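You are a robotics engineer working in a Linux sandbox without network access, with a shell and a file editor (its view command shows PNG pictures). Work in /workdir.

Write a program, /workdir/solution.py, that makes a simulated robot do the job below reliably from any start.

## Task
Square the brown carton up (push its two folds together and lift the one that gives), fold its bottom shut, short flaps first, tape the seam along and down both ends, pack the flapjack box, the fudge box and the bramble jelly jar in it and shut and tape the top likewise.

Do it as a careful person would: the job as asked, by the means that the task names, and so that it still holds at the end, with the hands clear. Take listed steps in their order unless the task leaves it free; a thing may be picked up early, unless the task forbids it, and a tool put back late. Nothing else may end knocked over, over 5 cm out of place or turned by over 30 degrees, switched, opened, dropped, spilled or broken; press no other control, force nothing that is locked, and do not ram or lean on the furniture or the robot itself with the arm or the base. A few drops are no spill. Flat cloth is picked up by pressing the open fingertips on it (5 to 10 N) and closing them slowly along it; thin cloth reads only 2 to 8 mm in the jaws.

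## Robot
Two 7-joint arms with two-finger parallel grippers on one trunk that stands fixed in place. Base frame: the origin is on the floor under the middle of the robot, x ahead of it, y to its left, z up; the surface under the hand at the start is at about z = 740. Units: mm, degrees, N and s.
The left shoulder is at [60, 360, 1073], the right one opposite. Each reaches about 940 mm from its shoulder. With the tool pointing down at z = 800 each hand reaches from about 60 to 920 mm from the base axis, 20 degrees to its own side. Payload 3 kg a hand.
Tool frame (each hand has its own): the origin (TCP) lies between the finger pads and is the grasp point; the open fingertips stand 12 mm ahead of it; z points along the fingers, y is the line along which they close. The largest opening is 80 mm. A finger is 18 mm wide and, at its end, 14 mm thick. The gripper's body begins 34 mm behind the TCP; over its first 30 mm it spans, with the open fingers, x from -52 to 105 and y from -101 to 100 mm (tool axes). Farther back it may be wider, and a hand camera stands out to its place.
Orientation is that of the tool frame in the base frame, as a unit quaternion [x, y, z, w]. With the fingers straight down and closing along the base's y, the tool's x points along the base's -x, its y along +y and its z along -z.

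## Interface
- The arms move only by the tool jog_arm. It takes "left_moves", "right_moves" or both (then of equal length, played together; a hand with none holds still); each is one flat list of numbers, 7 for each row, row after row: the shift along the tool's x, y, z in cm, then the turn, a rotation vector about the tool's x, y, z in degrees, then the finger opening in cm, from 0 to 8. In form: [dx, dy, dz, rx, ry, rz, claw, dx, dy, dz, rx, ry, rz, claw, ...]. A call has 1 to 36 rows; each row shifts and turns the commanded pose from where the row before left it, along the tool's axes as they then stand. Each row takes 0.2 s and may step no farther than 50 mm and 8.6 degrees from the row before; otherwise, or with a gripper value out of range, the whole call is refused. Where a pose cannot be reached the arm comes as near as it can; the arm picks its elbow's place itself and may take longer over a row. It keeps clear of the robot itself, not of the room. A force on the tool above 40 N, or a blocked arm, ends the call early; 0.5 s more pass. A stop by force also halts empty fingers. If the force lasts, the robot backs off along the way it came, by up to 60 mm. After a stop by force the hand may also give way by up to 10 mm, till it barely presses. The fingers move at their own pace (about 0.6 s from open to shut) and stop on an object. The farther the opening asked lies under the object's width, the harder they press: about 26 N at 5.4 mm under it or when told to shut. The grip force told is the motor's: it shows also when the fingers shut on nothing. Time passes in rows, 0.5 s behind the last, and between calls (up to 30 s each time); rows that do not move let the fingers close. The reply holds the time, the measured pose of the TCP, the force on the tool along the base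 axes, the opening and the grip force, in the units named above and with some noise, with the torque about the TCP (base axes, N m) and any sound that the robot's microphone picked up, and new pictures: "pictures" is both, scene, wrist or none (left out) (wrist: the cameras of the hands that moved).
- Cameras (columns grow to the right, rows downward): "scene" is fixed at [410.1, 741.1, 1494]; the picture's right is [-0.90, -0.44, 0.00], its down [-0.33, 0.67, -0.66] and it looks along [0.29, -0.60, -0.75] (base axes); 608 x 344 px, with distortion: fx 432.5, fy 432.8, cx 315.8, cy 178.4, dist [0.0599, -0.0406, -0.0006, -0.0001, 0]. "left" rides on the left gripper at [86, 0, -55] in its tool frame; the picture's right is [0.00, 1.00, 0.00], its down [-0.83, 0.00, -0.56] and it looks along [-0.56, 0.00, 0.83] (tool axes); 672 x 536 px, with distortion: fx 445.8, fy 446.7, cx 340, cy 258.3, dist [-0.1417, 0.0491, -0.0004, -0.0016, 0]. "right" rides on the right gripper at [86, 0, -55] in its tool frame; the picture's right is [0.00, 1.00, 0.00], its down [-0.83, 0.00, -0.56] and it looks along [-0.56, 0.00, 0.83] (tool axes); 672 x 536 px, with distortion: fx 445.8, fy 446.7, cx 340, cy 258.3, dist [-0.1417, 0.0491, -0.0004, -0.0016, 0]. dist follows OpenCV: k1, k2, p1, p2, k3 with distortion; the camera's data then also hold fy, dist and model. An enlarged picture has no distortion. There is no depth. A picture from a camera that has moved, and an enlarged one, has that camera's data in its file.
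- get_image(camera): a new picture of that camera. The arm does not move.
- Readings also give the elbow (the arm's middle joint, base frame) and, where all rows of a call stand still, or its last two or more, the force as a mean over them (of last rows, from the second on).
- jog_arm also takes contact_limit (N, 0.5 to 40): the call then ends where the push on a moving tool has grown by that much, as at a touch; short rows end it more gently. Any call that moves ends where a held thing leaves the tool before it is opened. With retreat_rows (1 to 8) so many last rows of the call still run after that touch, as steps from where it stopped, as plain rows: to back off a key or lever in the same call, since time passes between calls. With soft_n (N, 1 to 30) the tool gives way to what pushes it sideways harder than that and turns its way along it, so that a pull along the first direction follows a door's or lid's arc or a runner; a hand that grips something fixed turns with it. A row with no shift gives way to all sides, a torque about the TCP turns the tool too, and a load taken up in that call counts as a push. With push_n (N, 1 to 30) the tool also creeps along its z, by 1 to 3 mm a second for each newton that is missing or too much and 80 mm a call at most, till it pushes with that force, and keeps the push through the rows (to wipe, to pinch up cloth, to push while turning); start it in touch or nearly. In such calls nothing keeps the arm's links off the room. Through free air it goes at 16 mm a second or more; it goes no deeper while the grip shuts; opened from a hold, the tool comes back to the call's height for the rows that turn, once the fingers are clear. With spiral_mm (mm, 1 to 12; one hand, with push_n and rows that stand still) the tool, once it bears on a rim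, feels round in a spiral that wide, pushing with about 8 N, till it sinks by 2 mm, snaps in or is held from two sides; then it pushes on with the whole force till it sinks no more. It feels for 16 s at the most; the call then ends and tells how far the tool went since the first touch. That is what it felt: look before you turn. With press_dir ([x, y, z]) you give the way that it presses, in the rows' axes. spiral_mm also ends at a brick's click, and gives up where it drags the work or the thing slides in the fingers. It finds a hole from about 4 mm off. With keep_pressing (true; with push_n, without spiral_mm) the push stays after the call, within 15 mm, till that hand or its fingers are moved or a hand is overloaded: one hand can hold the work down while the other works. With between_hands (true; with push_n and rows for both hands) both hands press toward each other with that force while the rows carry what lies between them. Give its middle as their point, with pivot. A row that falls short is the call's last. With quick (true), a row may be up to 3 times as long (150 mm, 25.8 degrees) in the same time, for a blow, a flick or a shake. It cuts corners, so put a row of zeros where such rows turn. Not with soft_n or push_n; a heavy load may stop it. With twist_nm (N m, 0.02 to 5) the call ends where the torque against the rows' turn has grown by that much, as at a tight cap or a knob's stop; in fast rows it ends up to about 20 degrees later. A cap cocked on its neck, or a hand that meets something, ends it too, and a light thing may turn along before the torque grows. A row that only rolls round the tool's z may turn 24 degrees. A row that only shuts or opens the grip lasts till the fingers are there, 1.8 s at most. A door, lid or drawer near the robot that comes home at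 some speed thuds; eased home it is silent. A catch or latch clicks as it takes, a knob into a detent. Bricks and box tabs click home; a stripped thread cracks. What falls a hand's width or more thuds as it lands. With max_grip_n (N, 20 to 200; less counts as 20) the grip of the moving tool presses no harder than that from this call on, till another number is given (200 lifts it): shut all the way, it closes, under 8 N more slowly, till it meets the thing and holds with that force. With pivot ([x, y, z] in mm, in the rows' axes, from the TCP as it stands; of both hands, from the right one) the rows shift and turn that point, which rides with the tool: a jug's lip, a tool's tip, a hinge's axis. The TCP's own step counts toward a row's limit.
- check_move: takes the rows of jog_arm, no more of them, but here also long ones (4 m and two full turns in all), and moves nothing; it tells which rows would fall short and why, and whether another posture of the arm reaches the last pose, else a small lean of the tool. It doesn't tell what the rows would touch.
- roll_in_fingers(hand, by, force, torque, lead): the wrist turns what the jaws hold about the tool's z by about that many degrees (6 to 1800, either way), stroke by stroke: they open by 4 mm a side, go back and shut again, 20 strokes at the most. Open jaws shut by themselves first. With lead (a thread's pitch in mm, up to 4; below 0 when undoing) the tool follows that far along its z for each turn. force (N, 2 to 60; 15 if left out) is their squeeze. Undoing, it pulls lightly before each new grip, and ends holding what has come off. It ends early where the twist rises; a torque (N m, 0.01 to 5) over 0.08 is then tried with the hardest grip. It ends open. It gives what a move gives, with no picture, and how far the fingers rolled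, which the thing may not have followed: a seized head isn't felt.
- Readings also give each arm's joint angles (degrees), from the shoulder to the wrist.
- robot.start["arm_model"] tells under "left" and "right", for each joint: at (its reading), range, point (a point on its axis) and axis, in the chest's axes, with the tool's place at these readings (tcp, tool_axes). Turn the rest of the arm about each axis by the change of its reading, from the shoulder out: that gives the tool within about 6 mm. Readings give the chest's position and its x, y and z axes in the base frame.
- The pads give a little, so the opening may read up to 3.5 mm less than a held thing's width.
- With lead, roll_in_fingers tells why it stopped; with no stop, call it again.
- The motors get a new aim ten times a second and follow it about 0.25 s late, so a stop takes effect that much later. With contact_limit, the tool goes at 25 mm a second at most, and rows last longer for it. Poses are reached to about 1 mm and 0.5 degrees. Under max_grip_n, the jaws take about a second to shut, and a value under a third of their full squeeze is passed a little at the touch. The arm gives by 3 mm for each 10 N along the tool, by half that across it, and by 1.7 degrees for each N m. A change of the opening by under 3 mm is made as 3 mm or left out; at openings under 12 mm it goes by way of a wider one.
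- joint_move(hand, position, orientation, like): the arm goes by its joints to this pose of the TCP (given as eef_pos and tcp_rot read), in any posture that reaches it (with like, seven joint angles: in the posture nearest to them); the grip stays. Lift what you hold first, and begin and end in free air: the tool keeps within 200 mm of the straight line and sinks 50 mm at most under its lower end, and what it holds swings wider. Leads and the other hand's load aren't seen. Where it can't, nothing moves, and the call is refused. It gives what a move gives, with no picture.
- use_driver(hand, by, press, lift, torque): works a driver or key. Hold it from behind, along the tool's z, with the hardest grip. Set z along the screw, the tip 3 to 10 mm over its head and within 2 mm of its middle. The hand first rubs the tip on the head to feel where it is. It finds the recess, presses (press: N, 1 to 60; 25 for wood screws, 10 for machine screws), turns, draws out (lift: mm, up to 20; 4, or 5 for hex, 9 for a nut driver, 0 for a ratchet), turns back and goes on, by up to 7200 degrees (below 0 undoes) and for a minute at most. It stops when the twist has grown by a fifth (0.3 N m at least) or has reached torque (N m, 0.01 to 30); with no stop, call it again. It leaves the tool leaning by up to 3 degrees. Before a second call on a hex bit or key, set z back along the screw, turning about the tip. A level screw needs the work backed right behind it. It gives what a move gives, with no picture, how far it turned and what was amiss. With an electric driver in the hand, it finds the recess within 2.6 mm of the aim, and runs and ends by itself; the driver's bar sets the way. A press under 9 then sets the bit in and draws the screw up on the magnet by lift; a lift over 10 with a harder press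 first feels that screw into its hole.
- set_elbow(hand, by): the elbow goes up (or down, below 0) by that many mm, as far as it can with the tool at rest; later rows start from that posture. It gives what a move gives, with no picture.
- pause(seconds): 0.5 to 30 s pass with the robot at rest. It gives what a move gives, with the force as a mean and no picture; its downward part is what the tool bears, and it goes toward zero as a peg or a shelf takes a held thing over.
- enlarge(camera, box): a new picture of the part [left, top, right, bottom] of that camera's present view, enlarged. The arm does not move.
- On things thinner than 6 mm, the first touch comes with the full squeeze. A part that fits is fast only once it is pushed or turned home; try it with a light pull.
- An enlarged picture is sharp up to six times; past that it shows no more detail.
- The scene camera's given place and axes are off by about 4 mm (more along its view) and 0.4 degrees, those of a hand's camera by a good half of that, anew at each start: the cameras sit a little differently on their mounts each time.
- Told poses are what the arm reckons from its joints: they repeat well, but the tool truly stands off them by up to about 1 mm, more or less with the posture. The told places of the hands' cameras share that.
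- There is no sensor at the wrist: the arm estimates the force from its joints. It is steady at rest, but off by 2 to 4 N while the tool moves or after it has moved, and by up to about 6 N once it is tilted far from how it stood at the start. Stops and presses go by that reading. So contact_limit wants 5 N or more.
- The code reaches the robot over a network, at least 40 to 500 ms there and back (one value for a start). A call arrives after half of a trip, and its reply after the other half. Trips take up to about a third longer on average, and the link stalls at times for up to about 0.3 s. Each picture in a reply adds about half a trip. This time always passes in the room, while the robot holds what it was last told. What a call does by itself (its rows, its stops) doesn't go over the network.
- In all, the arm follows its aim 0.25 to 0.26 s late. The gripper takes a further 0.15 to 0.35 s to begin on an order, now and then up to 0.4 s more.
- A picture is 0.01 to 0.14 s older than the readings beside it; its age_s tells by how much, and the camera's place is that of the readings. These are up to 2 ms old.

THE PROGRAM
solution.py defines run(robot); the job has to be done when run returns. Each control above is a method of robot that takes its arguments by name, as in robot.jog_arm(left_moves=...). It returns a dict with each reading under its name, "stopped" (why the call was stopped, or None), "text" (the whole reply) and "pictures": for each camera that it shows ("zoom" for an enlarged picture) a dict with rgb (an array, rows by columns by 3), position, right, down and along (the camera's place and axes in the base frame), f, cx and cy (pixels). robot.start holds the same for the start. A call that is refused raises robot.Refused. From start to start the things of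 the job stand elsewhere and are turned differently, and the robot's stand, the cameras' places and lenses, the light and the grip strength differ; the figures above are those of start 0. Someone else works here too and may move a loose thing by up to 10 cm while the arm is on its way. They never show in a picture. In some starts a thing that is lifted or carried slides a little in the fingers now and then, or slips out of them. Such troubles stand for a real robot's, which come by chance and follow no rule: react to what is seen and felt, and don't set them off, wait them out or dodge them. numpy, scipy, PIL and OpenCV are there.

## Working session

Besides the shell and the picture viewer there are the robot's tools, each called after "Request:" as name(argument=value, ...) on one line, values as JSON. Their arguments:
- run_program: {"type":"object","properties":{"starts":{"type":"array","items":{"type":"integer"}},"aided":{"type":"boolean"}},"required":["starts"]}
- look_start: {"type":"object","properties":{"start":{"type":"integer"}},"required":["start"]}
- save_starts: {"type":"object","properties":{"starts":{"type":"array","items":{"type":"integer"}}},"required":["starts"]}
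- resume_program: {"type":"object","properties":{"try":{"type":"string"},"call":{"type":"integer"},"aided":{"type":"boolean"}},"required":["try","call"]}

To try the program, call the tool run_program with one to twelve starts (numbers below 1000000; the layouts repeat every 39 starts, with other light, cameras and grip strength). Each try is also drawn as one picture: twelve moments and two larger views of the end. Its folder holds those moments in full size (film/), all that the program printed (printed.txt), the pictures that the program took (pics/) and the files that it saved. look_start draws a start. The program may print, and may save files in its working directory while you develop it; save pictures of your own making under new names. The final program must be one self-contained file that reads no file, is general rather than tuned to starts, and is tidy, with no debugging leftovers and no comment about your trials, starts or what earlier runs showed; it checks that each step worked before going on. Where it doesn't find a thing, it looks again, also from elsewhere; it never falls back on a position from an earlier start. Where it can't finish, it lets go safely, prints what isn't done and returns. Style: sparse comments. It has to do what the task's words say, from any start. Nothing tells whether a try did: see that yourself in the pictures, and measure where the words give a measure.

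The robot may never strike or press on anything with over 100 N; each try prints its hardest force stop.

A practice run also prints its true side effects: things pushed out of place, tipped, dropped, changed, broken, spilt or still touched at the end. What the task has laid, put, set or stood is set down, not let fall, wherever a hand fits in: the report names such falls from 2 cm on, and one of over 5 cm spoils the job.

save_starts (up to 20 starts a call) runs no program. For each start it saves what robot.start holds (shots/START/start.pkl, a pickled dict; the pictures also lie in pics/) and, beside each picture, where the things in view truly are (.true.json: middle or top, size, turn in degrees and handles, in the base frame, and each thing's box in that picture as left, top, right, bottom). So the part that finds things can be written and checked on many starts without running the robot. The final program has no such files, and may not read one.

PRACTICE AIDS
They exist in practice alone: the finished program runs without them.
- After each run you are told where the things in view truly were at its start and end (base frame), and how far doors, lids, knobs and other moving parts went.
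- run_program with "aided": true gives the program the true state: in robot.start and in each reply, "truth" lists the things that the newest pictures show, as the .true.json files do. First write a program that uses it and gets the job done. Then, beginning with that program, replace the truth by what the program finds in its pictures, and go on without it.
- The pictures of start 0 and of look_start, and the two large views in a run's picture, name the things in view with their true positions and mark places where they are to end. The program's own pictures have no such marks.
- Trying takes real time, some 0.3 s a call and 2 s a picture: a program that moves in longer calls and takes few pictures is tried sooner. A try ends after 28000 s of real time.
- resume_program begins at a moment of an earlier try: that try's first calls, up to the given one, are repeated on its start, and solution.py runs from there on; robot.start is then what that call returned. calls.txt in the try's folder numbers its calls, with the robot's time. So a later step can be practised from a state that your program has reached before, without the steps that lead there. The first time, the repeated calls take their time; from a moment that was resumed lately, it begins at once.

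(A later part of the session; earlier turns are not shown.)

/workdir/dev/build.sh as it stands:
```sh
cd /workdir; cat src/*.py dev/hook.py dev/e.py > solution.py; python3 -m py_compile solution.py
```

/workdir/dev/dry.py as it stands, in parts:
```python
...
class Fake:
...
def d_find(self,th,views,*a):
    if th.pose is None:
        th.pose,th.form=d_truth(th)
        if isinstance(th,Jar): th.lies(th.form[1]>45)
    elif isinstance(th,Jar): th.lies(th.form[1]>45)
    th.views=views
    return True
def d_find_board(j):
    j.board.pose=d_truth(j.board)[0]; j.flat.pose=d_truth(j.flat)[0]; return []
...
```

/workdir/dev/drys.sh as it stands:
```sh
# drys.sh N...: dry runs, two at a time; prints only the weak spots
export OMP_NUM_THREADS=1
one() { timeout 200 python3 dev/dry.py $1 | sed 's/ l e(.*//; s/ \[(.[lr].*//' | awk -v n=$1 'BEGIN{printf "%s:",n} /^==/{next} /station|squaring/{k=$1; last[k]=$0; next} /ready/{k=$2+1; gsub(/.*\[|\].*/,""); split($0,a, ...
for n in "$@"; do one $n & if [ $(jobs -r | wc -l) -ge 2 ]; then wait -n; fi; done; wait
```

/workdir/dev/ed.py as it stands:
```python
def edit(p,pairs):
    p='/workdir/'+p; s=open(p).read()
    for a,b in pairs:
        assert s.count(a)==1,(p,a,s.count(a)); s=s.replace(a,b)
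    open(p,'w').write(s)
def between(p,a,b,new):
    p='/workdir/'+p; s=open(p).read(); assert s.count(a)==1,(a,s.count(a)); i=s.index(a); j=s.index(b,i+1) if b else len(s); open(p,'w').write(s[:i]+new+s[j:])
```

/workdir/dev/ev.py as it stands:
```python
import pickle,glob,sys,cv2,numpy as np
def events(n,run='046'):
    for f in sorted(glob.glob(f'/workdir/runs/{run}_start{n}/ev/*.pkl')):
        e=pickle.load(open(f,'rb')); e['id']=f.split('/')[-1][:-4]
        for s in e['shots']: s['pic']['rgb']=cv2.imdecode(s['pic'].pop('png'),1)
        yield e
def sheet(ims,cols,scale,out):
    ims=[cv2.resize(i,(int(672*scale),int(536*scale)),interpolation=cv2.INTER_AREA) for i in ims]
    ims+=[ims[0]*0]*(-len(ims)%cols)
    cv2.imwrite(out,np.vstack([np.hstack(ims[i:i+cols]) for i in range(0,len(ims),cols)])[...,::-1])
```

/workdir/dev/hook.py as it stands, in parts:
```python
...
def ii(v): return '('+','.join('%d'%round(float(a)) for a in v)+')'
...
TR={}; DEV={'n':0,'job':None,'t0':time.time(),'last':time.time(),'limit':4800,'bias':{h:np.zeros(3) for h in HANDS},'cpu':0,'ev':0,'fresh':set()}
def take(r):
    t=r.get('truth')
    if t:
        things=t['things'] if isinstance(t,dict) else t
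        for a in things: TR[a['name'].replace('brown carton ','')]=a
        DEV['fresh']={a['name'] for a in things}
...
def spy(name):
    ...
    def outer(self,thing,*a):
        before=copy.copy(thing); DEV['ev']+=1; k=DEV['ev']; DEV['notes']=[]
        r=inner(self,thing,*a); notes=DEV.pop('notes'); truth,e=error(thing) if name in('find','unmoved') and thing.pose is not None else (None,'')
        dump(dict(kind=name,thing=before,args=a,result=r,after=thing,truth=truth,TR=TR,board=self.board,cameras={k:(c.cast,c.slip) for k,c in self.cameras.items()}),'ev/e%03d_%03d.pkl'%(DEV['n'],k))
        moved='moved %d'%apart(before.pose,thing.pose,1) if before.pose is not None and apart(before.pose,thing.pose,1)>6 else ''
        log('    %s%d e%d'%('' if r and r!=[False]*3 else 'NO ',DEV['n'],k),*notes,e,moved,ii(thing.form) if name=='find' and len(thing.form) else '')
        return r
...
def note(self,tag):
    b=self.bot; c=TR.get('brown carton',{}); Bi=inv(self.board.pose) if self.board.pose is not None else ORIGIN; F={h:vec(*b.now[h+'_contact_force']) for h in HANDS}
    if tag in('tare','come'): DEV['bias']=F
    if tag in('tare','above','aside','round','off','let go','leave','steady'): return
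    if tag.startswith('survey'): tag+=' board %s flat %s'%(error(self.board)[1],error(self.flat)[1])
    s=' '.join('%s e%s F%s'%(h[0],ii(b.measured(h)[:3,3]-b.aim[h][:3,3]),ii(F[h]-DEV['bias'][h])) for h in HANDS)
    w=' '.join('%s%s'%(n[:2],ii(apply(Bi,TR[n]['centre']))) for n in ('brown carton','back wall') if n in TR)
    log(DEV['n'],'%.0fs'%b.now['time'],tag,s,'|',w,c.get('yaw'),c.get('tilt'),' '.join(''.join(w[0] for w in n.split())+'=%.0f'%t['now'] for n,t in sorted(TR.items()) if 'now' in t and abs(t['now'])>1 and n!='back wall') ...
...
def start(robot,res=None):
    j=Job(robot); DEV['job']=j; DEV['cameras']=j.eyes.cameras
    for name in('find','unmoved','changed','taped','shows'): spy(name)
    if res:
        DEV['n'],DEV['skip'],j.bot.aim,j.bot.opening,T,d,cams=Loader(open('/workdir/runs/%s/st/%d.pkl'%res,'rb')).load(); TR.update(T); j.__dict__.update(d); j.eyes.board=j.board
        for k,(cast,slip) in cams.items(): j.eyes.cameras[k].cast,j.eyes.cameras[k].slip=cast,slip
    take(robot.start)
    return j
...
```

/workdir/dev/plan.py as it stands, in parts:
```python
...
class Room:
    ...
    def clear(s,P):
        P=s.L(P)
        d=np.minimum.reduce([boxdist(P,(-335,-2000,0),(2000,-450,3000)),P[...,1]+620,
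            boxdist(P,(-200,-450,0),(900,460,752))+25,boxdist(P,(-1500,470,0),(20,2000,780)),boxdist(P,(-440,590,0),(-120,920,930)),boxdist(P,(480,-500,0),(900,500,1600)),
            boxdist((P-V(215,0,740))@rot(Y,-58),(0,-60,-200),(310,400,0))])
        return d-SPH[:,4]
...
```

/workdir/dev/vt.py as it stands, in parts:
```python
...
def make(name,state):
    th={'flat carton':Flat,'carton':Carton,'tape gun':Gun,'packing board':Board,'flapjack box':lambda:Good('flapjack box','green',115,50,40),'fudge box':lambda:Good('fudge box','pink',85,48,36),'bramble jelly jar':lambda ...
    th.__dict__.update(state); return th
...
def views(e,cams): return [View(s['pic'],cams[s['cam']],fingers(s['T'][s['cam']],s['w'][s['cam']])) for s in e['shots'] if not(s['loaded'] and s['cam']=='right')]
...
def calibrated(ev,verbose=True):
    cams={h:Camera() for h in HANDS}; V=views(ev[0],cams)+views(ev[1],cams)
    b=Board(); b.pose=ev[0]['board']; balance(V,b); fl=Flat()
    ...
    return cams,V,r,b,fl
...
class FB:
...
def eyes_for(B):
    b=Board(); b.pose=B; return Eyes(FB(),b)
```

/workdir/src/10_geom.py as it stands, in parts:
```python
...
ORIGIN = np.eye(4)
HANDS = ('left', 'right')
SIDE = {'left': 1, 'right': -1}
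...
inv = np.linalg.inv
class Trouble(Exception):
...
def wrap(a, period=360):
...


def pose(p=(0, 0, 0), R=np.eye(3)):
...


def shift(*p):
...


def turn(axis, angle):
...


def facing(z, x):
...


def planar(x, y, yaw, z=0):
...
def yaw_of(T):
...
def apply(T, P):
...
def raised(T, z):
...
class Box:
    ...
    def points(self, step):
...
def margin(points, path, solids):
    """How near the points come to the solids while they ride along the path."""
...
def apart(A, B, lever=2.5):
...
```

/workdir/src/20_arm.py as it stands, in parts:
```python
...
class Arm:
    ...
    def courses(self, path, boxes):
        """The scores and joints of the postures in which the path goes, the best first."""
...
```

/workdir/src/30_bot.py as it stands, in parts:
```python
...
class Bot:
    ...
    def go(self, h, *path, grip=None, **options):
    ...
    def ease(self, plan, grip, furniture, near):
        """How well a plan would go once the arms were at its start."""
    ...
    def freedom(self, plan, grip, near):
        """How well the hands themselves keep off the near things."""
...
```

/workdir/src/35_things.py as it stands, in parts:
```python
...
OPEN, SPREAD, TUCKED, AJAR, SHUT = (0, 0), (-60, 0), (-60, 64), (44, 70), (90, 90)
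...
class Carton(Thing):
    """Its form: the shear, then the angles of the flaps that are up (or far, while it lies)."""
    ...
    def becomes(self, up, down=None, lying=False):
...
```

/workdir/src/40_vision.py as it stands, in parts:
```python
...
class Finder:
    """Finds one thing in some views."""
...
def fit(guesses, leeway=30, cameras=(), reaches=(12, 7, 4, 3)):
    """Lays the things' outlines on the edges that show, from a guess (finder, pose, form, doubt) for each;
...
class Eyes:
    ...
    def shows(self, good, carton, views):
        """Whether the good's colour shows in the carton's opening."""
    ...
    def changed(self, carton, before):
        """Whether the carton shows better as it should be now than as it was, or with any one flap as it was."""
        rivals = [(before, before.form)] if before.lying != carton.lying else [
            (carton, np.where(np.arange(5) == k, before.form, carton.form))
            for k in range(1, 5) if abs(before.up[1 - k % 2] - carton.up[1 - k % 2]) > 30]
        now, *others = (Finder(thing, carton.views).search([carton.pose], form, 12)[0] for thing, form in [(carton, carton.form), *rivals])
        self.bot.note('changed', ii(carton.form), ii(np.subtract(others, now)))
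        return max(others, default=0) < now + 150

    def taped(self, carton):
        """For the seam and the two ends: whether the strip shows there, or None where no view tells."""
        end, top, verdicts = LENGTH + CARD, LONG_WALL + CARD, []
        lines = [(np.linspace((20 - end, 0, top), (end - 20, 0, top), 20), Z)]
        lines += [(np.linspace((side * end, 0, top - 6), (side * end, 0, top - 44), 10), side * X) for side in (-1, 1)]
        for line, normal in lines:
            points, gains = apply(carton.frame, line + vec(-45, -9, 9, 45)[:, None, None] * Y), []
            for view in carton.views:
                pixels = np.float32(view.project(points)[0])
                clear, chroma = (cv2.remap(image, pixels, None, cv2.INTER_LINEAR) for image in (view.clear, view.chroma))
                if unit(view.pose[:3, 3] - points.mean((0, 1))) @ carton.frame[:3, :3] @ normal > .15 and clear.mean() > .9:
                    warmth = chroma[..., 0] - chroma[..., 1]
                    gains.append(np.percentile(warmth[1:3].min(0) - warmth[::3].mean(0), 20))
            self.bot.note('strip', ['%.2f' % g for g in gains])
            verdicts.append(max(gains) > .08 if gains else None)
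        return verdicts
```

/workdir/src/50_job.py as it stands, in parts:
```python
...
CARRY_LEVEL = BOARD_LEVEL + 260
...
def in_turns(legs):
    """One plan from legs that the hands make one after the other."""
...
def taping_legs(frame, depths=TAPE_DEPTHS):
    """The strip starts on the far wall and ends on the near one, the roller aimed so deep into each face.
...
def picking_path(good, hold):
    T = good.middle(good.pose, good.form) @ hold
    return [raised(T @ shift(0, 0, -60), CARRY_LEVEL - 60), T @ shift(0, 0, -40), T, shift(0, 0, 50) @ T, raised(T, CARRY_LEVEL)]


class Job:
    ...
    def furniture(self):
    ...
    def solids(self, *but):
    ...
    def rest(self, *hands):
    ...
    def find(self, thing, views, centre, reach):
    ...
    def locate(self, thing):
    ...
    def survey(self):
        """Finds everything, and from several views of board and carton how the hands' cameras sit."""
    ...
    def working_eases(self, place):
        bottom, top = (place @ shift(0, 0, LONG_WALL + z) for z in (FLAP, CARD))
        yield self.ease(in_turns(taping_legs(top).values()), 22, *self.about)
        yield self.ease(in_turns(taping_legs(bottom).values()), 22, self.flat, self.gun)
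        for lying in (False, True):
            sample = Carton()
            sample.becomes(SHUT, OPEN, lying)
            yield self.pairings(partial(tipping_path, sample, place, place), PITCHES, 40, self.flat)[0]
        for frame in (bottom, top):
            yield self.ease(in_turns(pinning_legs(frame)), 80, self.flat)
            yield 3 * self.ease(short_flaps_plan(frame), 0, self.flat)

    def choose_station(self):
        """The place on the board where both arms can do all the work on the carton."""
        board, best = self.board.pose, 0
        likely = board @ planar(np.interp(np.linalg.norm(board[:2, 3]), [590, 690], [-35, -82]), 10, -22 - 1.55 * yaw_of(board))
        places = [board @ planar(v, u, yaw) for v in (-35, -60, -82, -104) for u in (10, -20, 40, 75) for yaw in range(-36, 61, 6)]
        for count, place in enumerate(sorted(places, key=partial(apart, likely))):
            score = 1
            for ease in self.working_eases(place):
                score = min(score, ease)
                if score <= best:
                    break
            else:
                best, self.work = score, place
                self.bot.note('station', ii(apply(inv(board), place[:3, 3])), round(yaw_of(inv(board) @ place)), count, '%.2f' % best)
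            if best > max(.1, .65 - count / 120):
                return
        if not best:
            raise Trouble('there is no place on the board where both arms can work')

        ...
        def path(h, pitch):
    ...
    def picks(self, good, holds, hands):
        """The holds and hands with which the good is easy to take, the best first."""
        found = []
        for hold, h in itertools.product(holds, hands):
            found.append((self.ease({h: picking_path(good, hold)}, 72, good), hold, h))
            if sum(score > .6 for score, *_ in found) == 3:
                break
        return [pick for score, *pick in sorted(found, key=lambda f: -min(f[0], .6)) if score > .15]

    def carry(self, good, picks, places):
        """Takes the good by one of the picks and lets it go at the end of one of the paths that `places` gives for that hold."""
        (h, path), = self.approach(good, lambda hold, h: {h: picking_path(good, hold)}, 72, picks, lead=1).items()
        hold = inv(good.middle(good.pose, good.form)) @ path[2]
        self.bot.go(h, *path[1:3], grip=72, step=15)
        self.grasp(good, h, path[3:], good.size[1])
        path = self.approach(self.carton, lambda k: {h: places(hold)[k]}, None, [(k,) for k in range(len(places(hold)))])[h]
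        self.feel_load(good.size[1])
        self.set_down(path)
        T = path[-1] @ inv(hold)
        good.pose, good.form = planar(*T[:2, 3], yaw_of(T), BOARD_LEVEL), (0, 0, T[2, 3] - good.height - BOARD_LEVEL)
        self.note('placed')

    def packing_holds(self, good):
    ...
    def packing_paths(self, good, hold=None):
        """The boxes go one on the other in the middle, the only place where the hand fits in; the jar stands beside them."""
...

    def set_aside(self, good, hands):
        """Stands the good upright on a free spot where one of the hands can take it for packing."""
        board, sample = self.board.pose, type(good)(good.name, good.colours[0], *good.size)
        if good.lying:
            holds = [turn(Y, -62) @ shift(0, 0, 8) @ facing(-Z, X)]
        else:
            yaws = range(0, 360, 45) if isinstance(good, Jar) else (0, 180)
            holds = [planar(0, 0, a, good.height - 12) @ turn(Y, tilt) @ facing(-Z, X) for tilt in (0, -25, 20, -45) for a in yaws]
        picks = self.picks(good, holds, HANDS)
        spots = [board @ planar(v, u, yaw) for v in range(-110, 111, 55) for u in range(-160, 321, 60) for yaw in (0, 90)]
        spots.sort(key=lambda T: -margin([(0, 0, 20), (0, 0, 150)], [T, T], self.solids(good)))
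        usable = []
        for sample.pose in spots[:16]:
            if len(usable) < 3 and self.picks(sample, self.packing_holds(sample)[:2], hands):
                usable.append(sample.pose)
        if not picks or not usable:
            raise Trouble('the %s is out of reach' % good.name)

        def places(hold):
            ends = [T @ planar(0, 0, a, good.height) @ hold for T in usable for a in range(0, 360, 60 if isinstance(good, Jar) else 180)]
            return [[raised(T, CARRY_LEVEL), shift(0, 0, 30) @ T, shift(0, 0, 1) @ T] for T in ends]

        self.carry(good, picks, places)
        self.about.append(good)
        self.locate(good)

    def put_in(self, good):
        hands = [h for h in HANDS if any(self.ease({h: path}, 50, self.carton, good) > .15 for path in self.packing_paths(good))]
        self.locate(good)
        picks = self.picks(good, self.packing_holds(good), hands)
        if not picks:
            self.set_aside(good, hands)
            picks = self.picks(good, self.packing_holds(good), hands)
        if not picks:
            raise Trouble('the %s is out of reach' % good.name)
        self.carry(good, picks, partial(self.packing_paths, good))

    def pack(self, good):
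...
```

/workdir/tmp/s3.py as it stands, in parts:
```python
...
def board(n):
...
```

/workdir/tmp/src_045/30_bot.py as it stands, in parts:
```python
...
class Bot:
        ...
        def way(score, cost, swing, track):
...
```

```bash
cd /workdir; tail -2 runs/049_start39/log.txt | head -1 | cut -c190-600; cat tmp/drys.txt | cut -c1-330; grep -B2 -A4 refused runs/049_start53/log.txt | cut -c1-220 | head -14
```

```text
ion.py", line 1691, in outer ValueError: The truth value of an array with more than one element is ambiguous. Use a.any() or a.all()
4: taped[ gap217/4 ] short[ 0.22 ] (289,12s) | station (-60,10,0) -18 1 0.81 squaring 0 -15 (-60,10,0) () 0 1.00 1.00
1: (288,14s) | station (-60,10,0) -18 2 0.75 squaring -1 -15 (-60,10,0) () 0 1.00 1.00
6: (288,10s) | station (-60,10,0) -18 0 0.79 squaring -15 37 (-60,10,0) () 0 1.00 1.00
5: (287,18s) | station (-35,40,0) -18 13 0.57 squaring 0 -18 (-35,40,0) ('left',) 0 0.83 0.83
8: short[ 0.25 ] rest[ gap209/3 ] (288,17s) | station (-104,10,0) -18 9 0.56 squaring 1 -18 (-104,10,0) ('left',) 0 0.75 0.75
10: pressed taped[ 0.0 0.0 ] (299,15s) | station (-82,10,0) -18 1 0.64 squaring 0 -33 (-82,10,0) ('left',) 0 1.00 1.00
11: (289,17s) | station (-35,10,0) -24 2 0.59 squaring 0 -15 (-35,10,0) () 0 1.00 1.00
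12: pressed down[ 0.19 ] squeezed[ 0.2 ] down[ 0.26 ] (302,24s) | station (-60,10,0) -12 19 0.40 squaring 24 -18 (-60,10,0) () 0 1.00 1.00
13: spread[ gap121/10 ] (288,13s) | station (-82,10,0) -18 1 0.83 squaring 0 -15 (-82,10,0) () 0 1.00 1.00
17: taped[ 0.0 0.0 ] short[ 0.24 ] taped[ 0.0 0.0 ] (292,15s) | station (-82,10,0) -24 0 0.71 squaring 1 -15 (-82,10,0) () 0 1.00 1.00
15: short[ 0.22 ] (288,17s) | station (-60,10,0) -18 1 0.75 squaring 1 -15 (-60,10,0) () 0 1.00 1.00
19: short[ 0.2 ] (289,14s) | station (-60,10,0) -18 1 0.74 squaring 0 -15 (-60,10,0) () 0 1.00 1.00
20: hold[ gap193/8 ] taped[ 0.0 0.0 ] spread[ gap121/12 gap183/2 ] taped[ gap310/1 ] (289,21s) | station (-104,10,0) -18 9 0.70 squaring 0 -15 (-104,10,0) ('left',) 0 0.91 0.91
24: short[ 0.22 ] (288,18s) | station (-60,10,0) -18 1 0.84 squaring 7 -19 (-60,10,0) () 0 1.00 1.00
23: Stopped: the flapjack box is out of reach. Not done: pack the flapjack box, pack the fudge box, pack the bramble jelly jar, fold the top shut, tape the top. pressed slid pinned[ 0.09 ] long[ gap3/0 ] taped[ 0.0 0.0 ] 190 360s TROUBLE the flapjack box is out of reach 194 364s TROUBLE the flapjack box is out of reach 198 369s 
26: short[ 0.22 ] (289,129s) | station (-35,10,0) -24 2 0.76 squaring 1 -15 (-35,10,0) ('left',) 0 1.00 1.00
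25: pressed short[ 0.29 ] (301,164s) | station (-60,10,0) -12 19 0.58 squaring 0 -33 (-60,10,0) ('left',) 0 1.00 1.00
27: taped[ 0.0 0.0 ] taped[ 0.0 0.0 ] (292,19s) | station (-82,10,0) -24 0 0.93 squaring 1 -15 (-82,10,0) () 0 1.00 1.00
29: pressed (298,20s) | station (-35,10,0) -18 3 0.83 squaring 0 -33 (-35,10,0) ('left',) 0 1.00 1.00
30: short[ 0.21 ] (289,14s) | station (-60,10,0) -18 1 0.84 squaring 0 -15 (-60,10,0) () 0 1.00 1.00
32: Stopped: the flapjack box is out of reach. Not done: pack the flapjack box, pack the fudge box, pack the bramble jelly jar, fold the top shut, tape the top. pressed taped[ 0.0 0.0 ] 176 337s TROUBLE the flapjack box is out of reach 180 342s TROUBLE the flapjack box is out of reach 184 346s TROUBLE the flapjack box is out of 
35: rest[ gap187/6 ] (288,16s) | station (-82,10,0) -18 2 0.83 squaring 0 -15 (-82,10,0) ('left',) 0 0.85 0.85
33: pressed (298,34s) | station (-35,10,0) -24 4 0.46 squaring -1 -33 (-35,10,0) ('left',) 0 1.00 1.00
36: (288,13s) | station (-35,10,0) -24 1 0.70 squaring 0 -15 (-35,10,0) () 0 1.00 1.00
37: taped[ 0.0 0.0 ] (289,14s) | station (-82,10,0) -24 0 0.70 squaring 0 -15 (-82,10,0) () 0 1.00 1.00
38: Stopped: the flapjack box is out of reach. Not done: pack the flapjack box, pack the fudge box, pack the bramble jelly jar, fold the top shut, tape the top. pressed lift[ 0.0 0.07 ] slid short[ 0.29 gap9/0 ] rest[ gap9/0 ] hold[ 0.23 ] taped[ 0.0 0.0 ] 194 373s TROUBLE the flapjack box is out of reach 200 383s TROUBLE the fl
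    squaring -75 -48 (-120,115,0) ('right',) 15 1.07 0.24
    ready 0 [0.24] [('l',), ('r', '(3,36,-54,169,2,98,-70)', '(85,82,-88,163,72,72,-118)')]
    refused it found no way there; nothing moved
    refused it found no way there; nothing moved
    refused it found no way there; nothing moved
    ready 0 [1.0] [('l',)]
    ready 0 [1.0] [('r', '(-29,-21,-17,138,-7,62,3)')]
    ready 0 [0.24] [('l',), ('r', '(43,18,-60,133,-39,70,-57)', '(85,82,-88,163,72,72,-118)')]
    34 e8 confirm flat carton 2.3 0.4 0.88 235 2.4 236 err(0.1,1.9,-0.1)  
```

```bash
cd /workdir; python3 - <<'E'
import sys; sys.path.insert(0,'dev')
from ed import *
edit('dev/hook.py',[("'' if r and r!=[False]*3 else 'NO '","'' if np.all(r) else 'NO '")])
E
cat > tmp/t6.py <<'E'
import sys; sys.path.insert(0,'dev')
from vt import *
for n in (0,28,7,31):
    ev=list(events(n)); cams=calibrated(ev,False)[0]; eyes=eyes_for(ev[0]['board']); last=None
    for e in ev:
        if e['name']=='carton' and e['kind']=='locate':
            st=e['state']; c=Carton(); c.becomes(st['up'],st['down'],st['lying']); c.pose=e['truth'][0]; V=views(e,cams)
            FB.notes.clear(); eyes.find(c,V,c.pose,(60,60))
            if last is not None and (last.up,last.lying)!=(c.up,c.lying):
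                r=eyes.changed(c,last)
                # the other way round: had the step been expected but the carton stayed as it is now
                nxt={OPEN:SPREAD,SPREAD:TUCKED,TUCKED:AJAR,AJAR:SHUT}.get(c.up); r2=None
                d=copy.copy(c)
                if c.lying: d.becomes(c.down,c.up)
                elif nxt: d.becomes(nxt)
                else: d.becomes(c.up,c.down,True)
                r2=eyes.find(d,V,c.pose,(120,120)) and eyes.changed(d,c)
                print(n,e['id'],c.up,c.lying,r,r2,*FB.notes[1:],eyes.taped(c) if c.up==SHUT and not c.lying else '',FB.notes[-3:] if c.up==SHUT and not c.lying else '')
            last=c
        if e['name']=='carton' and e['kind']=='confirm' and n==0 and 150<int(e['id'])<210:
            V=views(e,cams); FB.notes.clear()
            for g in ('flapjack box','fudge box','bramble jelly jar'):
                g=make(g,{}); eyes.shows(g,last,V)
            print(e['id'],[s['cam'] for s in e['shots']],FB.notes)
E
timeout 500 python3 tmp/t6.py 2>&1 | sed "s/'//g; s/np.int64//g" | cut -c1-230
```

```text
0 036 (0, 0) False True False changed (1,1,0,-2,0) (-1368) find carton [0.4 0.46 446] changed (1,-68,1,-49,0) (692,432)  
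0 048 (-60, 0) False True False changed (1,-58,1,-55,0) (12,-251) find carton [0.4 0.41 399] changed (9,-61,64,-56,64) (793,-14)  
0 073 (44, 88) False False False changed (0,46,88,44,88) (-624,474,-590,-162) find carton [1.1 0.26 210] changed (3,49,88,17,88) (238)  
0 113 (90, 90) False False False changed (0,90,90,90,90) (-9,216) find carton [1.5 0.27 205] changed (2,90,90,90,90) (545) [np.True_, np.True_, None] ["strip [0.67, 0.49]", "strip [0.11]", strip []]
0 126 (90, 90) True True False changed (0,90,90,90,90) (-3430) find carton [None]  
0 139 (0, 0) False True False changed (0,0,1,3,0) (-1131) find carton [0.4 0.47 312] changed (0,-59,0,-55,0) (807,576)  
0 151 (-60, 0) False False False changed (1,-58,1,-58,0) (353,-199) find carton [0.4 0.35 256] changed (8,-60,64,-59,64) (971,-14)  
200 [left, right] [shows [(2757), (3274)], shows [(9618), (5597)], shows [(3547), (6605)]]
208 [left, right] [shows [(174), (0)], shows [(4461), (3419)], shows [(8653), (2909)]]
0 221 (44, 88) False False False changed (0,45,88,46,88) (-1072,1124,-402,-325) find carton [None]  
0 261 (90, 90) False True False changed (0,90,90,90,90) (-503,-717) find carton [None] [np.True_, np.True_, None] ["strip [0.68, 0.50]", "strip [0.12]", strip []]
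28 047 (0, 0) False True False changed (0,0,1,-3,0) (-1833) find carton [0.3 0.46 442] changed (0,-66,1,-47,0) (1010,633)  
28 059 (-60, 0) False True False changed (-1,-59,2,-58,0) (-326,-49) find carton [0.3 0.51 452] changed (-1,-59,64,-58,64) (1182,452)  
28 084 (44, 88) False False False changed (0,45,88,44,88) (-719,270,-771,-225) find carton [None]  
28 125 (90, 90) False True False changed (-1,90,90,90,90) (-41,85) find carton [None] [np.True_, np.True_, None] ["strip [0.48, 0.54]", "strip [0.39]", strip []]
28 138 (90, 90) True True False changed (0,90,90,90,90) (-3336) find carton [None]  
28 151 (0, 0) False True False changed (0,2,1,2,0) (-1611) find carton [0.4 0.47 320] changed (0,-44,1,-54,0) (397,541)  
28 163 (-60, 0) False True False changed (1,-60,1,-58,0) (101,-131) find carton [0.4 0.40 289] changed (1,-60,64,-58,64) (1401,258)  
7 036 (0, 0) False True False changed (-1,0,0,-1,0) (-1704) find carton [0.3 0.52 511] changed (-1,-54,1,-50,0) (642,345)  
7 048 (-60, 0) False True False changed (-1,-59,1,-56,-1) (-832,-141) find carton [0.3 0.53 478] changed (-1,-59,63,-56,64) (560,427)  
7 073 (44, 88) False True False changed (-2,45,88,47,88) (-812,144,-597,-215) find carton [None]  
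31 061 (0, 0) False True False changed (0,-2,0,0,0) (-1607) find carton [0.5 0.41 312] changed (0,-75,0,-56,0) (495,1010)  
31 073 (-60, 0) False True False changed (0,-61,0,-58,0) (-101,-705) find carton [0.4 0.43 388] changed (0,-60,64,-58,63) (6,921)  
31 099 (44, 88) False True False changed (0,43,88,47,88) (-1087,47,-700,-168) find carton [0.6 0.29 231] changed (1,36,88,47,88) (224)  
```

```bash
cd /workdir; python3 - <<'E'
import sys; sys.path.insert(0,'dev')
from ed import *
between('src/40_vision.py',"        now, *others = (Finder(thing, carton.views)","    def taped(","""        now, *others = (fit([(Finder(thing, carton.views), carton.pose, form, thing.doubt)], reaches=(7, 4, 3))[0].count
                        for thing, form in [(carton, carton.form), *rivals])
        self.bot.note('changed', now, ii(np.subtract(others, now)))
        return max(others, default=0) < now + 25

""")
E
sed -i "s/c.becomes(st\['up'\],st\['down'\],st\['lying'\])/c.becomes(AJAR if st['up'][0]==44 else st['up'],st['down'],st['lying'])/; s/^            if last is not None and/            if c.up==AJAR: last.becomes(TUCKED)\n            if last is not None and/" tmp/t6.py
timeout 500 python3 tmp/t6.py 2>&1 | sed "s/'//g; s/np.int64//g; s/find carton//" | grep -v shows | cut -c1-125
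```

```text
0 036 (0, 0) False True False changed 531 (-415)  [0.4 0.46 446] changed 447 (50,32)  
0 048 (-60, 0) False True False changed 544 (-99,-52)  [0.4 0.41 399] changed 396 (11,44)  
0 073 (44, 70) False True False changed 384 (-37,-82)  [0.4 0.32 279] changed 281 (36,63)  
0 113 (90, 90) False True False changed 359 (-53,-34)  [1.5 0.27 205] changed 206 (75) [np.True_, np.True_, None] ["strip [0.
0 126 (90, 90) True True False changed 356 (-248)  [None]  
0 139 (0, 0) False True False changed 397 (-283)  [0.4 0.47 312] changed 318 (47,28)  
0 151 (-60, 0) False True True changed 341 (-48,-20)  [0.4 0.35 256] changed 255 (17,21)  
0 221 (44, 70) False True False changed 389 (-99,-45)  [0.4 0.40 302] changed 305 (64,17)  
0 261 (90, 90) False True False changed 421 (-32,-81)  [None] [np.True_, np.True_, None] ["strip [0.68, 0.50]", "strip [0.12]
28 047 (0, 0) False True False changed 555 (-466)  [0.3 0.46 442] changed 438 (91,34)  
28 059 (-60, 0) False True False changed 577 (-97,-71)  [0.3 0.51 452] changed 461 (22,88)  
28 084 (44, 70) False True False changed 352 (-30,-109)  [0.4 0.29 246] changed 245 (7,80)  
28 125 (90, 90) False True False changed 472 (-93,-123)  [None] [np.True_, np.True_, None] ["strip [0.48, 0.54]", "strip [0.3
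28 138 (90, 90) True True False changed 444 (-362)  [None]  
28 151 (0, 0) False True False changed 374 (-233)  [0.4 0.47 320] changed 315 (16,35)  
28 163 (-60, 0) False True False changed 344 (-93,-37)  [0.4 0.40 289] changed 287 (35,43)  
7 036 (0, 0) False True False changed 583 (-477)  [0.3 0.52 511] changed 504 (43,21)  
7 048 (-60, 0) False True False changed 605 (-107,-49)  [0.3 0.53 478] changed 481 (48,81)  
7 073 (44, 70) False True False changed 446 (-26,-105)  [0.4 0.41 339] changed 339 (17,77)  
31 061 (0, 0) False True False changed 477 (-364)  [0.5 0.41 312] changed 311 (94,67)  
31 073 (-60, 0) False True False changed 462 (-21,-51)  [0.4 0.43 388] changed 394 (21,39)  
31 099 (44, 70) False True False changed 548 (-186,-125)  [0.5 0.45 375] changed 373 (84,87)  
31 114 (44, 70) False True False changed 229 (-40,-26)  [1.3 0.42 191] changed 189 (11,25)  
```

```bash
cd /workdir; sed -i 's/return max(others, default=0) < now + 25/return max(others, default=0) < now + 12/' src/40_vision.py; sh dev/build.sh; cat > tmp/r1.py <<'E'
import sys; sys.argv=['','99']; src=open('/workdir/dev/dry.py').read().split("if __name__=='__main__'")[0]; exec(src)
for N in range(39):
    TR.clear(); f=Fake(N); j=start(f); d_find_board(j)
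    s='%d B%s%d'%(N,ii(j.board.pose[:2,3]),yaw_of(j.board.pose)); far=0
    for g in j.goods:
        try: d_find(None,g,[])
        except KeyError: continue
        p=g.pose[:3,3]; d=[np.linalg.norm(p[:2]-(60,360*SIDE[h])) for h in HANDS]; far=max(far,min(d))
        s+=' | %s %s y%d d%s'%(g.name[:2],ii(apply(inv(j.board.pose),p)[:2]),wrap(yaw_of(g.pose)-np.degrees(np.arctan2(p[1]-360*(1 if d[0]<d[1] else -1),p[0]-60)),180),ii(d))
    if far>745: print(s)
E
python3 tmp/r1.py
```

```text
2 B(682,49)0 | fl (151,371) y82 d(775,1098) | fu (-58,384) y-67 d(569,973) | br (129,269) y3 d(752,1012)
3 B(725,36)0 | fl (7,340) y83 d(672,997) | fu (-111,287) y-87 d(555,879) | br (94,382) y-4 d(761,1087)
8 B(723,78)1 | fl (7,359) y-4 d(668,1037) | fu (-116,326) y38 d(543,935) | br (93,264) y1 d(751,1029)
10 B(722,46)0 | fl (-10,354) y-77 d(653,1001) | fu (-133,275) y-44 d(530,862) | br (91,260) y4 d(755,1005)
13 B(679,51)0 | fl (-70,382) y22 d(554,964) | fu (-118,265) y-71 d(503,841) | br (130,353) y-3 d(750,1070)
14 B(518,-435)-45 | fl (20,358) y38 d(914,743) | fu (-146,301) y40 d(743,617) | br (143,327) y-3 d(1033,792)
17 B(730,19)0 | fl (-9,343) y21 d(661,979) | fu (-126,283) y-52 d(547,857) | br (109,334) y0 d(779,1056)
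21 B(547,-419)-45 | fl (-48,417) y-65 d(873,795) | fu (-120,294) y88 d(780,653) | br (86,247) y-4 d(982,724)
22 B(526,-431)-45 | fl (-6,330) y-81 d(888,715) | fu (-137,300) y-47 d(755,628) | br (136,269) y-1 d(1026,753)
23 B(536,-429)-45 | fl (-5,320) y27 d(895,717) | fu (-148,307) y76 d(751,640) | br (71,327) y-8 d(971,765)
27 B(730,13)1 | fl (15,390) y58 d(679,1021) | fu (-81,362) y84 d(583,937) | br (124,387) y-3 d(788,1095)
31 B(535,-428)-45 | fl (17,383) y50 d(924,782) | fu (-84,342) y5 d(818,697) | br (136,334) y-5 d(1035,810)
32 B(723,16)0 | fl (-4,320) y87 d(659,958) | fu (-100,341) y-39 d(563,912) | br (98,257) y6 d(766,990)
37 B(676,-14)0 | fl (73,378) y-79 d(689,999) | fu (-127,387) y60 d(489,881) | br (139,255) y8 d(764,965)
38 B(540,-410)-45 | fl (51,373) y-85 d(950,800) | fu (-112,267) y-49 d(775,629) | br (110,243) y-3 d(994,730)
```

```bash
cd /workdir; cat > tmp/r2.py <<'E'
import sys; NS=[int(a) for a in sys.argv[1:]]; sys.argv=['','99']; src=open('/workdir/dev/dry.py').read().split("if __name__=='__main__'")[0]; exec(src)
def setup(N_):
    global N; N=N_
    TR.clear(); f=Fake(N); j=start(f); j.survey(); j.choose_station()
    j.about[0]=j.carton; j.carton.pose=j.work; j.carton.becomes(SPREAD,SHUT); j.rest(*HANDS); return j
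if __name__=='__main__':
  for n in NS:
    j=setup(n); g=j.goods[0]; print(n,'work',ii(apply(inv(j.board.pose),j.work[:3,3])),'goods',[(ii(apply(inv(j.board.pose),o.pose[:3,3])[:2]),round(wrap(yaw_of(inv(j.board.pose)@o.pose),180))) for o in j.goods])
    print(' pack ease',{h:['%.2f'%j.ease({h:p},50,j.carton,g) for p in j.packing_paths(g)] for h in HANDS})
    holds=j.packing_holds(g)[:2]+[planar(0,0,a,g.height-12)@turn(Y,t)@facing(-Z,X) for t in (0,-25,20,-45) for a in (0,180)]
    print(' free',['%.2f'%j.bot.freedom({'left':picking_path(g,hd)},{'left':72},j.solids(g)) for hd in holds])
    for h in HANDS: print(' arm',h,['%.2f'%max([s for s,_ in j.bot.arm[h].courses(picking_path(g,hd),j.furniture()+j.solids(g))],default=0) for hd in holds])
E
python3 tmp/r2.py 21 23 32 38
```

```text
21 work (-104,40,0) goods [('(-48,417)', -1), ('(-120,294)', -26), ('(86,247)', 45)]
 pack ease {'left': ['0.00', '0.56'], 'right': ['1.00', '1.00']}
 free ['7.16', '8.97', '7.81', '7.81', '8.75', '6.06', '6.45', '8.72', '8.85', '4.41']
 arm left ['0.00', '0.00', '0.00', '0.00', '0.00', '0.00', '0.00', '0.00', '0.00', '0.00']
 arm right ['0.00', '0.00', '0.00', '0.00', '0.00', '0.00', '0.00', '0.00', '0.00', '0.00']
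23 work (-104,40,0) goods [('(-5,320)', 85), ('(-148,307)', -35), ('(71,327)', 45)]
 pack ease {'left': ['0.00', '0.60'], 'right': ['1.00', '1.00']}
 free ['-1.40', '-1.62', '-1.63', '-1.63', '-1.61', '-1.30', '-1.40', '-1.62', '-1.60', '-0.78']
 arm left ['0.00', '0.00', '0.00', '0.00', '0.00', '0.00', '0.00', '0.00', '0.00', '0.00']
 arm right ['0.28', '0.00', '1.00', '1.00', '0.00', '0.28', '0.48', '0.00', '0.00', '0.00']
32 work (-82,10,0) goods [('(-4,320)', 85), ('(-100,341)', -40), ('(98,257)', 0)]
 pack ease {'left': ['1.00', '1.00'], 'right': ['0.89', '1.00']}
 free ['-0.22', '-0.09', '-0.25', '-0.25', '-0.32', '-0.47', '-0.22', '-0.30', '-0.47', '-1.97']
 arm left ['1.00', '1.00', '1.00', '1.00', '1.00', '1.00', '1.00', '1.00', '1.00', '0.00']
 arm right ['0.00', '0.00', '0.00', '0.00', '0.00', '0.00', '0.00', '0.00', '0.00', '0.00']
38 work (-104,40,0) goods [('(51,373)', -28), ('(-112,267)', 16), ('(110,243)', 45)]
 pack ease {'left': ['0.00', '0.68'], 'right': ['1.00', '1.00']}
 free ['6.51', '7.00', '6.43', '8.00', '6.45', '5.55', '5.99', '6.73', '4.76', '2.12']
 arm left ['0.00', '0.00', '0.00', '0.00', '0.00', '0.00', '0.00', '0.00', '0.00', '0.00']
 arm right ['0.00', '0.00', '0.00', '0.00', '0.00', '0.00', '0.00', '0.00', '0.00', '0.00']
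```

```bash
cd /workdir; python3 - <<'E'
import sys; sys.path.insert(0,'dev')
from ed import *
edit('src/50_job.py',[
('''    return [raised(T @ shift(0, 0, -60), CARRY_LEVEL - 60), T @ shift(0, 0, -40), T, shift(0, 0, 50) @ T, raised(T, CARRY_LEVEL)]''',
'''    home = shift(-40, 0, 0)
    return [raised(home @ T @ shift(0, 0, -60), CARRY_LEVEL - 60), T @ shift(0, 0, -40), T, shift(0, 0, 50) @ T, raised(home @ T, CARRY_LEVEL)]'''),
("self.ease({h: picking_path(good, hold)}, 72, good)","self.ease({h: picking_path(good, hold)}, good.size[1] + 14, good)"),
("""{h: picking_path(good, hold)}, 72, picks, lead=1).items()""","""{h: picking_path(good, hold)}, good.size[1] + 14, picks, lead=1).items()"""),
("self.bot.go(h, *path[1:3], grip=72, step=15)","self.bot.go(h, *path[1:3], step=15)"),
('''        else:
            yaws = range(0, 360, 45) if isinstance(good, Jar) else (0, 180)
            holds = [planar(0, 0, a, good.height - 12) @ turn(Y, tilt) @ facing(-Z, X) for tilt in (0, -25, 20, -45) for a in yaws]
        picks = self.picks(good, holds, HANDS)
''','''        elif isinstance(good, Jar):
            holds = [planar(0, 0, a, good.height - 12) @ turn(Y, tilt) @ facing(-Z, X) for tilt in (0, -25, -45) for a in range(0, 360, 45)]
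        else:
            holds = [planar(x * good.size[0], 0, a, good.height - 10) @ turn(X, skew) @ turn(Y, tilt) @ facing(-Z, X)
                     for skew in (0, 10, -10, 20, -20) for x in (0, -.25, .25) for tilt in (0, -25, -45) for a in (0, 180)]
        picks = self.picks(good, holds, HANDS)
'''),
('''        if not picks or not usable:
            raise Trouble('the %s is out of reach' % good.name)
''','''        if not picks or not usable:
            return False
'''),
('''        self.about.append(good)
        self.locate(good)
''','''        self.about.append(good)
        self.locate(good)
        return True
'''),
('''        picks = self.picks(good, self.packing_holds(good), hands)
        if not picks:
            self.set_aside(good, hands)
            picks = self.picks(good, self.packing_holds(good), hands)
        if not picks:
            raise Trouble('the %s is out of reach' % good.name)
        self.carry(good, picks, partial(self.packing_paths, good))
''','''        for _ in range(3):
            picks = self.picks(good, self.packing_holds(good), hands)
            if picks:
                return self.carry(good, picks, partial(self.packing_paths, good))
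            # Either the good itself is set aside, or what stands in the way.
            near = sorted((other for other in self.goods if other in self.about), key=lambda other: apart(other.pose, good.pose, 0))
            if not any(self.set_aside(other, hands) for other in near[:2]):
                break
        raise Trouble('the %s is out of reach' % good.name)
'''),
("self.ease({h: path}, 50, self.carton, good) > .15","self.ease({h: path}, 50, self.carton, *self.goods) > .15"),
])
E
sh dev/build.sh; cat > tmp/r3.py <<'E'
import sys; NS=[int(a) for a in sys.argv[1:]]; sys.argv=['','99']; src=open('/workdir/dev/dry.py').read().split("if __name__=='__main__'")[0]; exec(src)
for N in NS:
    TR.clear(); f=Fake(N); j=start(f); j.survey(); print(N,ii(j.board.pose[:2,3]))
    for p in ((-35,10,-18),(-35,-20,-18),(-10,-20,-18),(-10,10,-24),(-35,40,-18),(-60,10,-12),(-60,10,0)) if yaw_of(j.board.pose)>-20 else ((-104,40,42),(-104,40,48),(-104,75,42),(-104,75,54),(-82,75,48),(-104,100,48)):
        print('  ',p,ii([100*e for e in j.working_eases(j.board.pose@planar(*p))]))
E
python3 tmp/r3.py 28 12 31 & bash dev/drys.sh 21 23 32 38; wait
```

```text
28 (572,49)
   (-35, 10, -18) (53,29,0,42,100,99,100,99)
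   (-35, -20, -18) (56,14,0,7,100,99,100,99)
   (-10, -20, -18) (56,17,0,7,100,99,100,99)
   (-10, 10, -24) (19,23,0,0,100,99,100,99)
   (-35, 40, -18) (44,43,0,20,100,99,100,99)
   (-60, 10, -12) (63,20,36,32,100,99,100,99)
   (-60, 10, 0) (21,26,73,51,100,99,100,99)
12 (577,44)
   (-35, 10, -18) (59,50,1,46,100,99,100,99)
   (-35, -20, -18) (64,34,0,7,100,99,100,99)
   (-10, -20, -18) (76,38,0,7,100,99,100,99)
   (-10, 10, -24) (24,28,3,9,100,99,100,99)
   (-35, 40, -18) (49,49,24,30,100,99,100,99)
   (-60, 10, -12) (80,40,43,65,100,99,100,99)
   (-60, 10, 0) (21,35,73,73,100,99,100,99)
31 (535,-428)
   (-104, 40, 42) (47,41,100,100,16,99,60,99)
   (-104, 40, 48) (49,68,83,100,30,99,19,99)
   (-104, 75, 42) (47,45,100,100,26,99,55,99)
   (-104, 75, 54) (0,11,56,83,20,99,0,99)
   (-82, 75, 48) (0,59,100,100,24,99,26,99)
   (-104, 100, 48) (49,96,100,100,63,99,57,99)
23: pressed slid pinned[ 0.09 ] long[ gap3/0 ] taped[ 0.0 0.0 ] flapjack[ 0.0 ] flapjack[ 0.0 0.0 ] placed[ gap199/13 ] down[ 0.0 ] bramble[ 0.0 0.0 ] taped[ 0.0 0.0 ] (341,40s) | station (-104,40,0) 42 30 0.40 squaring -75 -15 (-120,115,0) () 15 1.00 0.56
21: Stopped: the arms have no way to their next move. Not done: pack the flapjack box, pack the fudge box, pack the bramble jelly jar, fold the top shut, tape the top. pressed slid taped[ 0.0 0.0 ] 198 380s TROUBLE the arms have no way to their next move down[ 0.0 0.0 ] 217 419s TROUBLE the arms have no way to their next move down[ 0.0 0.0 ] 236 458s TROUBLE the arms have no way to their next move down[ 0.0 0.0 ] (24
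32: pressed taped[ 0.0 0.0 ] taped[ 0.0 0.0 ] (303,13s) | station (-82,10,0) -18 1 0.78 squaring 1 -33 (-82,10,0) ('left',) 0 1.00 1.00
38: pressed lift[ 0.0 0.07 ] slid short[ 0.29 gap9/0 ] rest[ gap9/0 ] hold[ 0.23 ] taped[ 0.0 0.0 ] flapjack[ 0.0 0.0 ] fudge[ 0.22 ] fudge[ 0.0 ] bramble[ 0.0 0.0 ] taped[ 0.0 0.0 ] (341,36s) | station (-104,40,0) 42 32 0.23 squaring -75 -48 (-120,115,0) ('right',) 15 1.29 0.47
```

```bash
cd /workdir; python3 - <<'E'
import sys; sys.path.insert(0,'dev')
from ed import *
between('src/50_job.py',"    def set_aside(self","    def put_in(self",'''    def free_spot(self, good, hold, h, hands):
        """A path that stands the good on a free spot where one of the hands can take it for packing."""
        sample, near = type(good)(good.name, good.colours[0], *good.size), self.solids(good)
        spots = [self.board.pose @ shift(v, u, 0) for v in range(-110, 111, 55) for u in range(-200, 341, 45)]
        rooms = [margin([(0, 0, 20), (0, 0, 150)], [T, T], near) for T in spots]
        for k, yaw in itertools.product(np.argsort(rooms)[:-17:-1], range(0, 360, 45)):
            sample.pose = spots[k] @ turn(Z, yaw)
            T = sample.pose @ shift(0, 0, good.height + 1.5) @ hold
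            path = [raised(T, CARRY_LEVEL), shift(0, 0, 30) @ T, T]
            if (rooms[k] > good.size[0] / 2 + 20 and self.ease({h: path}, good.size[1] + 14, good) > .4
                    and self.picks(sample, self.packing_holds(sample)[:2], hands)):
                return path

    def set_aside(self, good, hands):
        """Stands the good upright where it is easier to take. False if it cannot be."""
        if good.lying:
            holds = [turn(Y, -62) @ shift(0, 0, 8) @ facing(-Z, X)]
        elif isinstance(good, Jar):
            holds = [planar(0, 0, a, good.height - 12) @ turn(Y, tilt) @ facing(-Z, X) for tilt in (0, -25, -45) for a in range(0, 360, 45)]
        else:
            holds = [planar(x * good.size[0], 0, a, good.height - 10) @ turn(X, skew) @ turn(Y, tilt) @ facing(-Z, X)
                     for skew in (0, 10, -10, 20, -20) for x in (0, -.25, .25) for tilt in (0, -25, -45) for a in (0, 180)]
        for pick in self.picks(good, holds, HANDS):
            path = self.free_spot(good, *pick, hands)
            if path:
                self.carry(good, [pick], lambda hold: [path])
                self.about.append(good)
                self.locate(good)
                return True
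        return False

''')
edit('src/50_job.py',[
("""        likely = board @ planar(np.interp(np.linalg.norm(board[:2, 3]), [590, 690], [-35, -82]), 10, -22 - 1.55 * yaw_of(board))
        places = [board @ planar(v, u, yaw) for v in (-35, -60, -82, -104) for u in (10, -20, 40, 75) for yaw in range(-36, 61, 6)]""",
"""        slant = -yaw_of(board)
        likely = board @ planar(np.interp(np.linalg.norm(board[:2, 3]), [590, 690], [-35, -82]) - slant / 2, 10 + 1.8 * slant, 1.5 * slant - 20)
        places = [board @ planar(v, u, yaw) for v in (-35, -60, -82, -104) for u in (10, -20, 40, 70, 100, 125) for yaw in range(-36, 61, 6)]"""),
("""        yield self.ease(in_turns(taping_legs(top).values()), 22, *self.about)
""","""        yield margin(Box(ORIGIN, (-135, -84, 0), (135, 84, 60)).points(20), [place, place], self.solids(self.flat)) / 25
        yield self.ease(in_turns(taping_legs(top).values()), 22, *self.about)
"""),
])
E
sh dev/build.sh; W=330 bash dev/drys.sh 21 23 14 22 31 38 7 18
```

```text
21: Stopped: the arms have no way to their next move. Not done: pack the flapjack box, pack the fudge box, pack the bramble jelly jar, fold the top shut, tape the top. pressed slid taped[ 0.0 0.0 ] 194 371s TROUBLE the arms have no way to their next move 200 379s TROUBLE the arms have no way to their next move 206 387s TROUBLE t
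23: pressed slid taped[ 0.0 0.0 ] flapjack[ 0.0 0.0 ] down[ 0.0 0.13 ] fudge[ 0.0 ] bramble[ 0.0 0.0 ] taped[ 0.0 0.0 ] (357,28s) | station (-104,125,0) 48 7 0.49 squaring -75 -15 (-120,115,0) () 15 1.00 0.56
14: pressed lift[ 0.27 ] slid taped[ 0.0 0.0 ] flapjack[ 0.0 ] down[ 0.0 ] fudge[ 0.0 ] bramble[ 0.0 0.0 ] taped[ 0.0 0.0 ] (337,33s) | station (-104,125,0) 48 9 0.49 squaring -75 -48 (-120,115,0) ('right',) 15 1.00 0.27
22: Stopped: the fudge box is out of reach. Not done: pack the fudge box, pack the bramble jelly jar, fold the top shut, tape the top. pressed slid hold[ 0.27 ] taped[ 0.0 0.0 ] flapjack[ gap-6/0 ] flapjack[ 0.0 0.0 ] down[ 0.0 ] bramble[ 0.0 0.0 ] bramble[ 0.0 0.0 ] 282 497s TROUBLE the fudge box is out of reach bramble[ 0.0 0.
31: pressed slid taped[ 0.0 0.0 ] flapjack[ 0.0 ] fudge[ 0.0 ] bramble[ 0.0 0.0 ] bramble[ 0.0 0.0 ] taped[ 0.0 0.0 ] (339,29s) | station (-104,100,0) 48 0 0.49 squaring -75 -48 (-120,115,0) ('right',) 15 1.22 0.53
7: taped[ gap177/3 ] (305,12s) | station (-35,10,0) -18 0 0.65 squaring -32 -42 (-35,10,0) () 0 0.67 0.67
18: lift[ 0.26 ] taped[ gap244/3 ] (305,12s) | station (-60,10,0) -18 0 0.84 squaring 0 -18 (-60,10,0) ('left',) 0 0.59 0.59
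38: Stopped: the fudge box is out of reach. Not done: pack the fudge box, pack the bramble jelly jar, fold the top shut, tape the top. pressed lift[ 0.0 0.07 ] slid taped[ 0.0 0.0 ] flapjack[ 0.0 0.0 ] bramble[ 0.0 ] bramble[ 0.0 0.0 ] bramble[ 0.0 0.0 ] 267 490s TROUBLE the fudge box is out of reach bramble[ 0.0 0.0 ] bramble[ 
```

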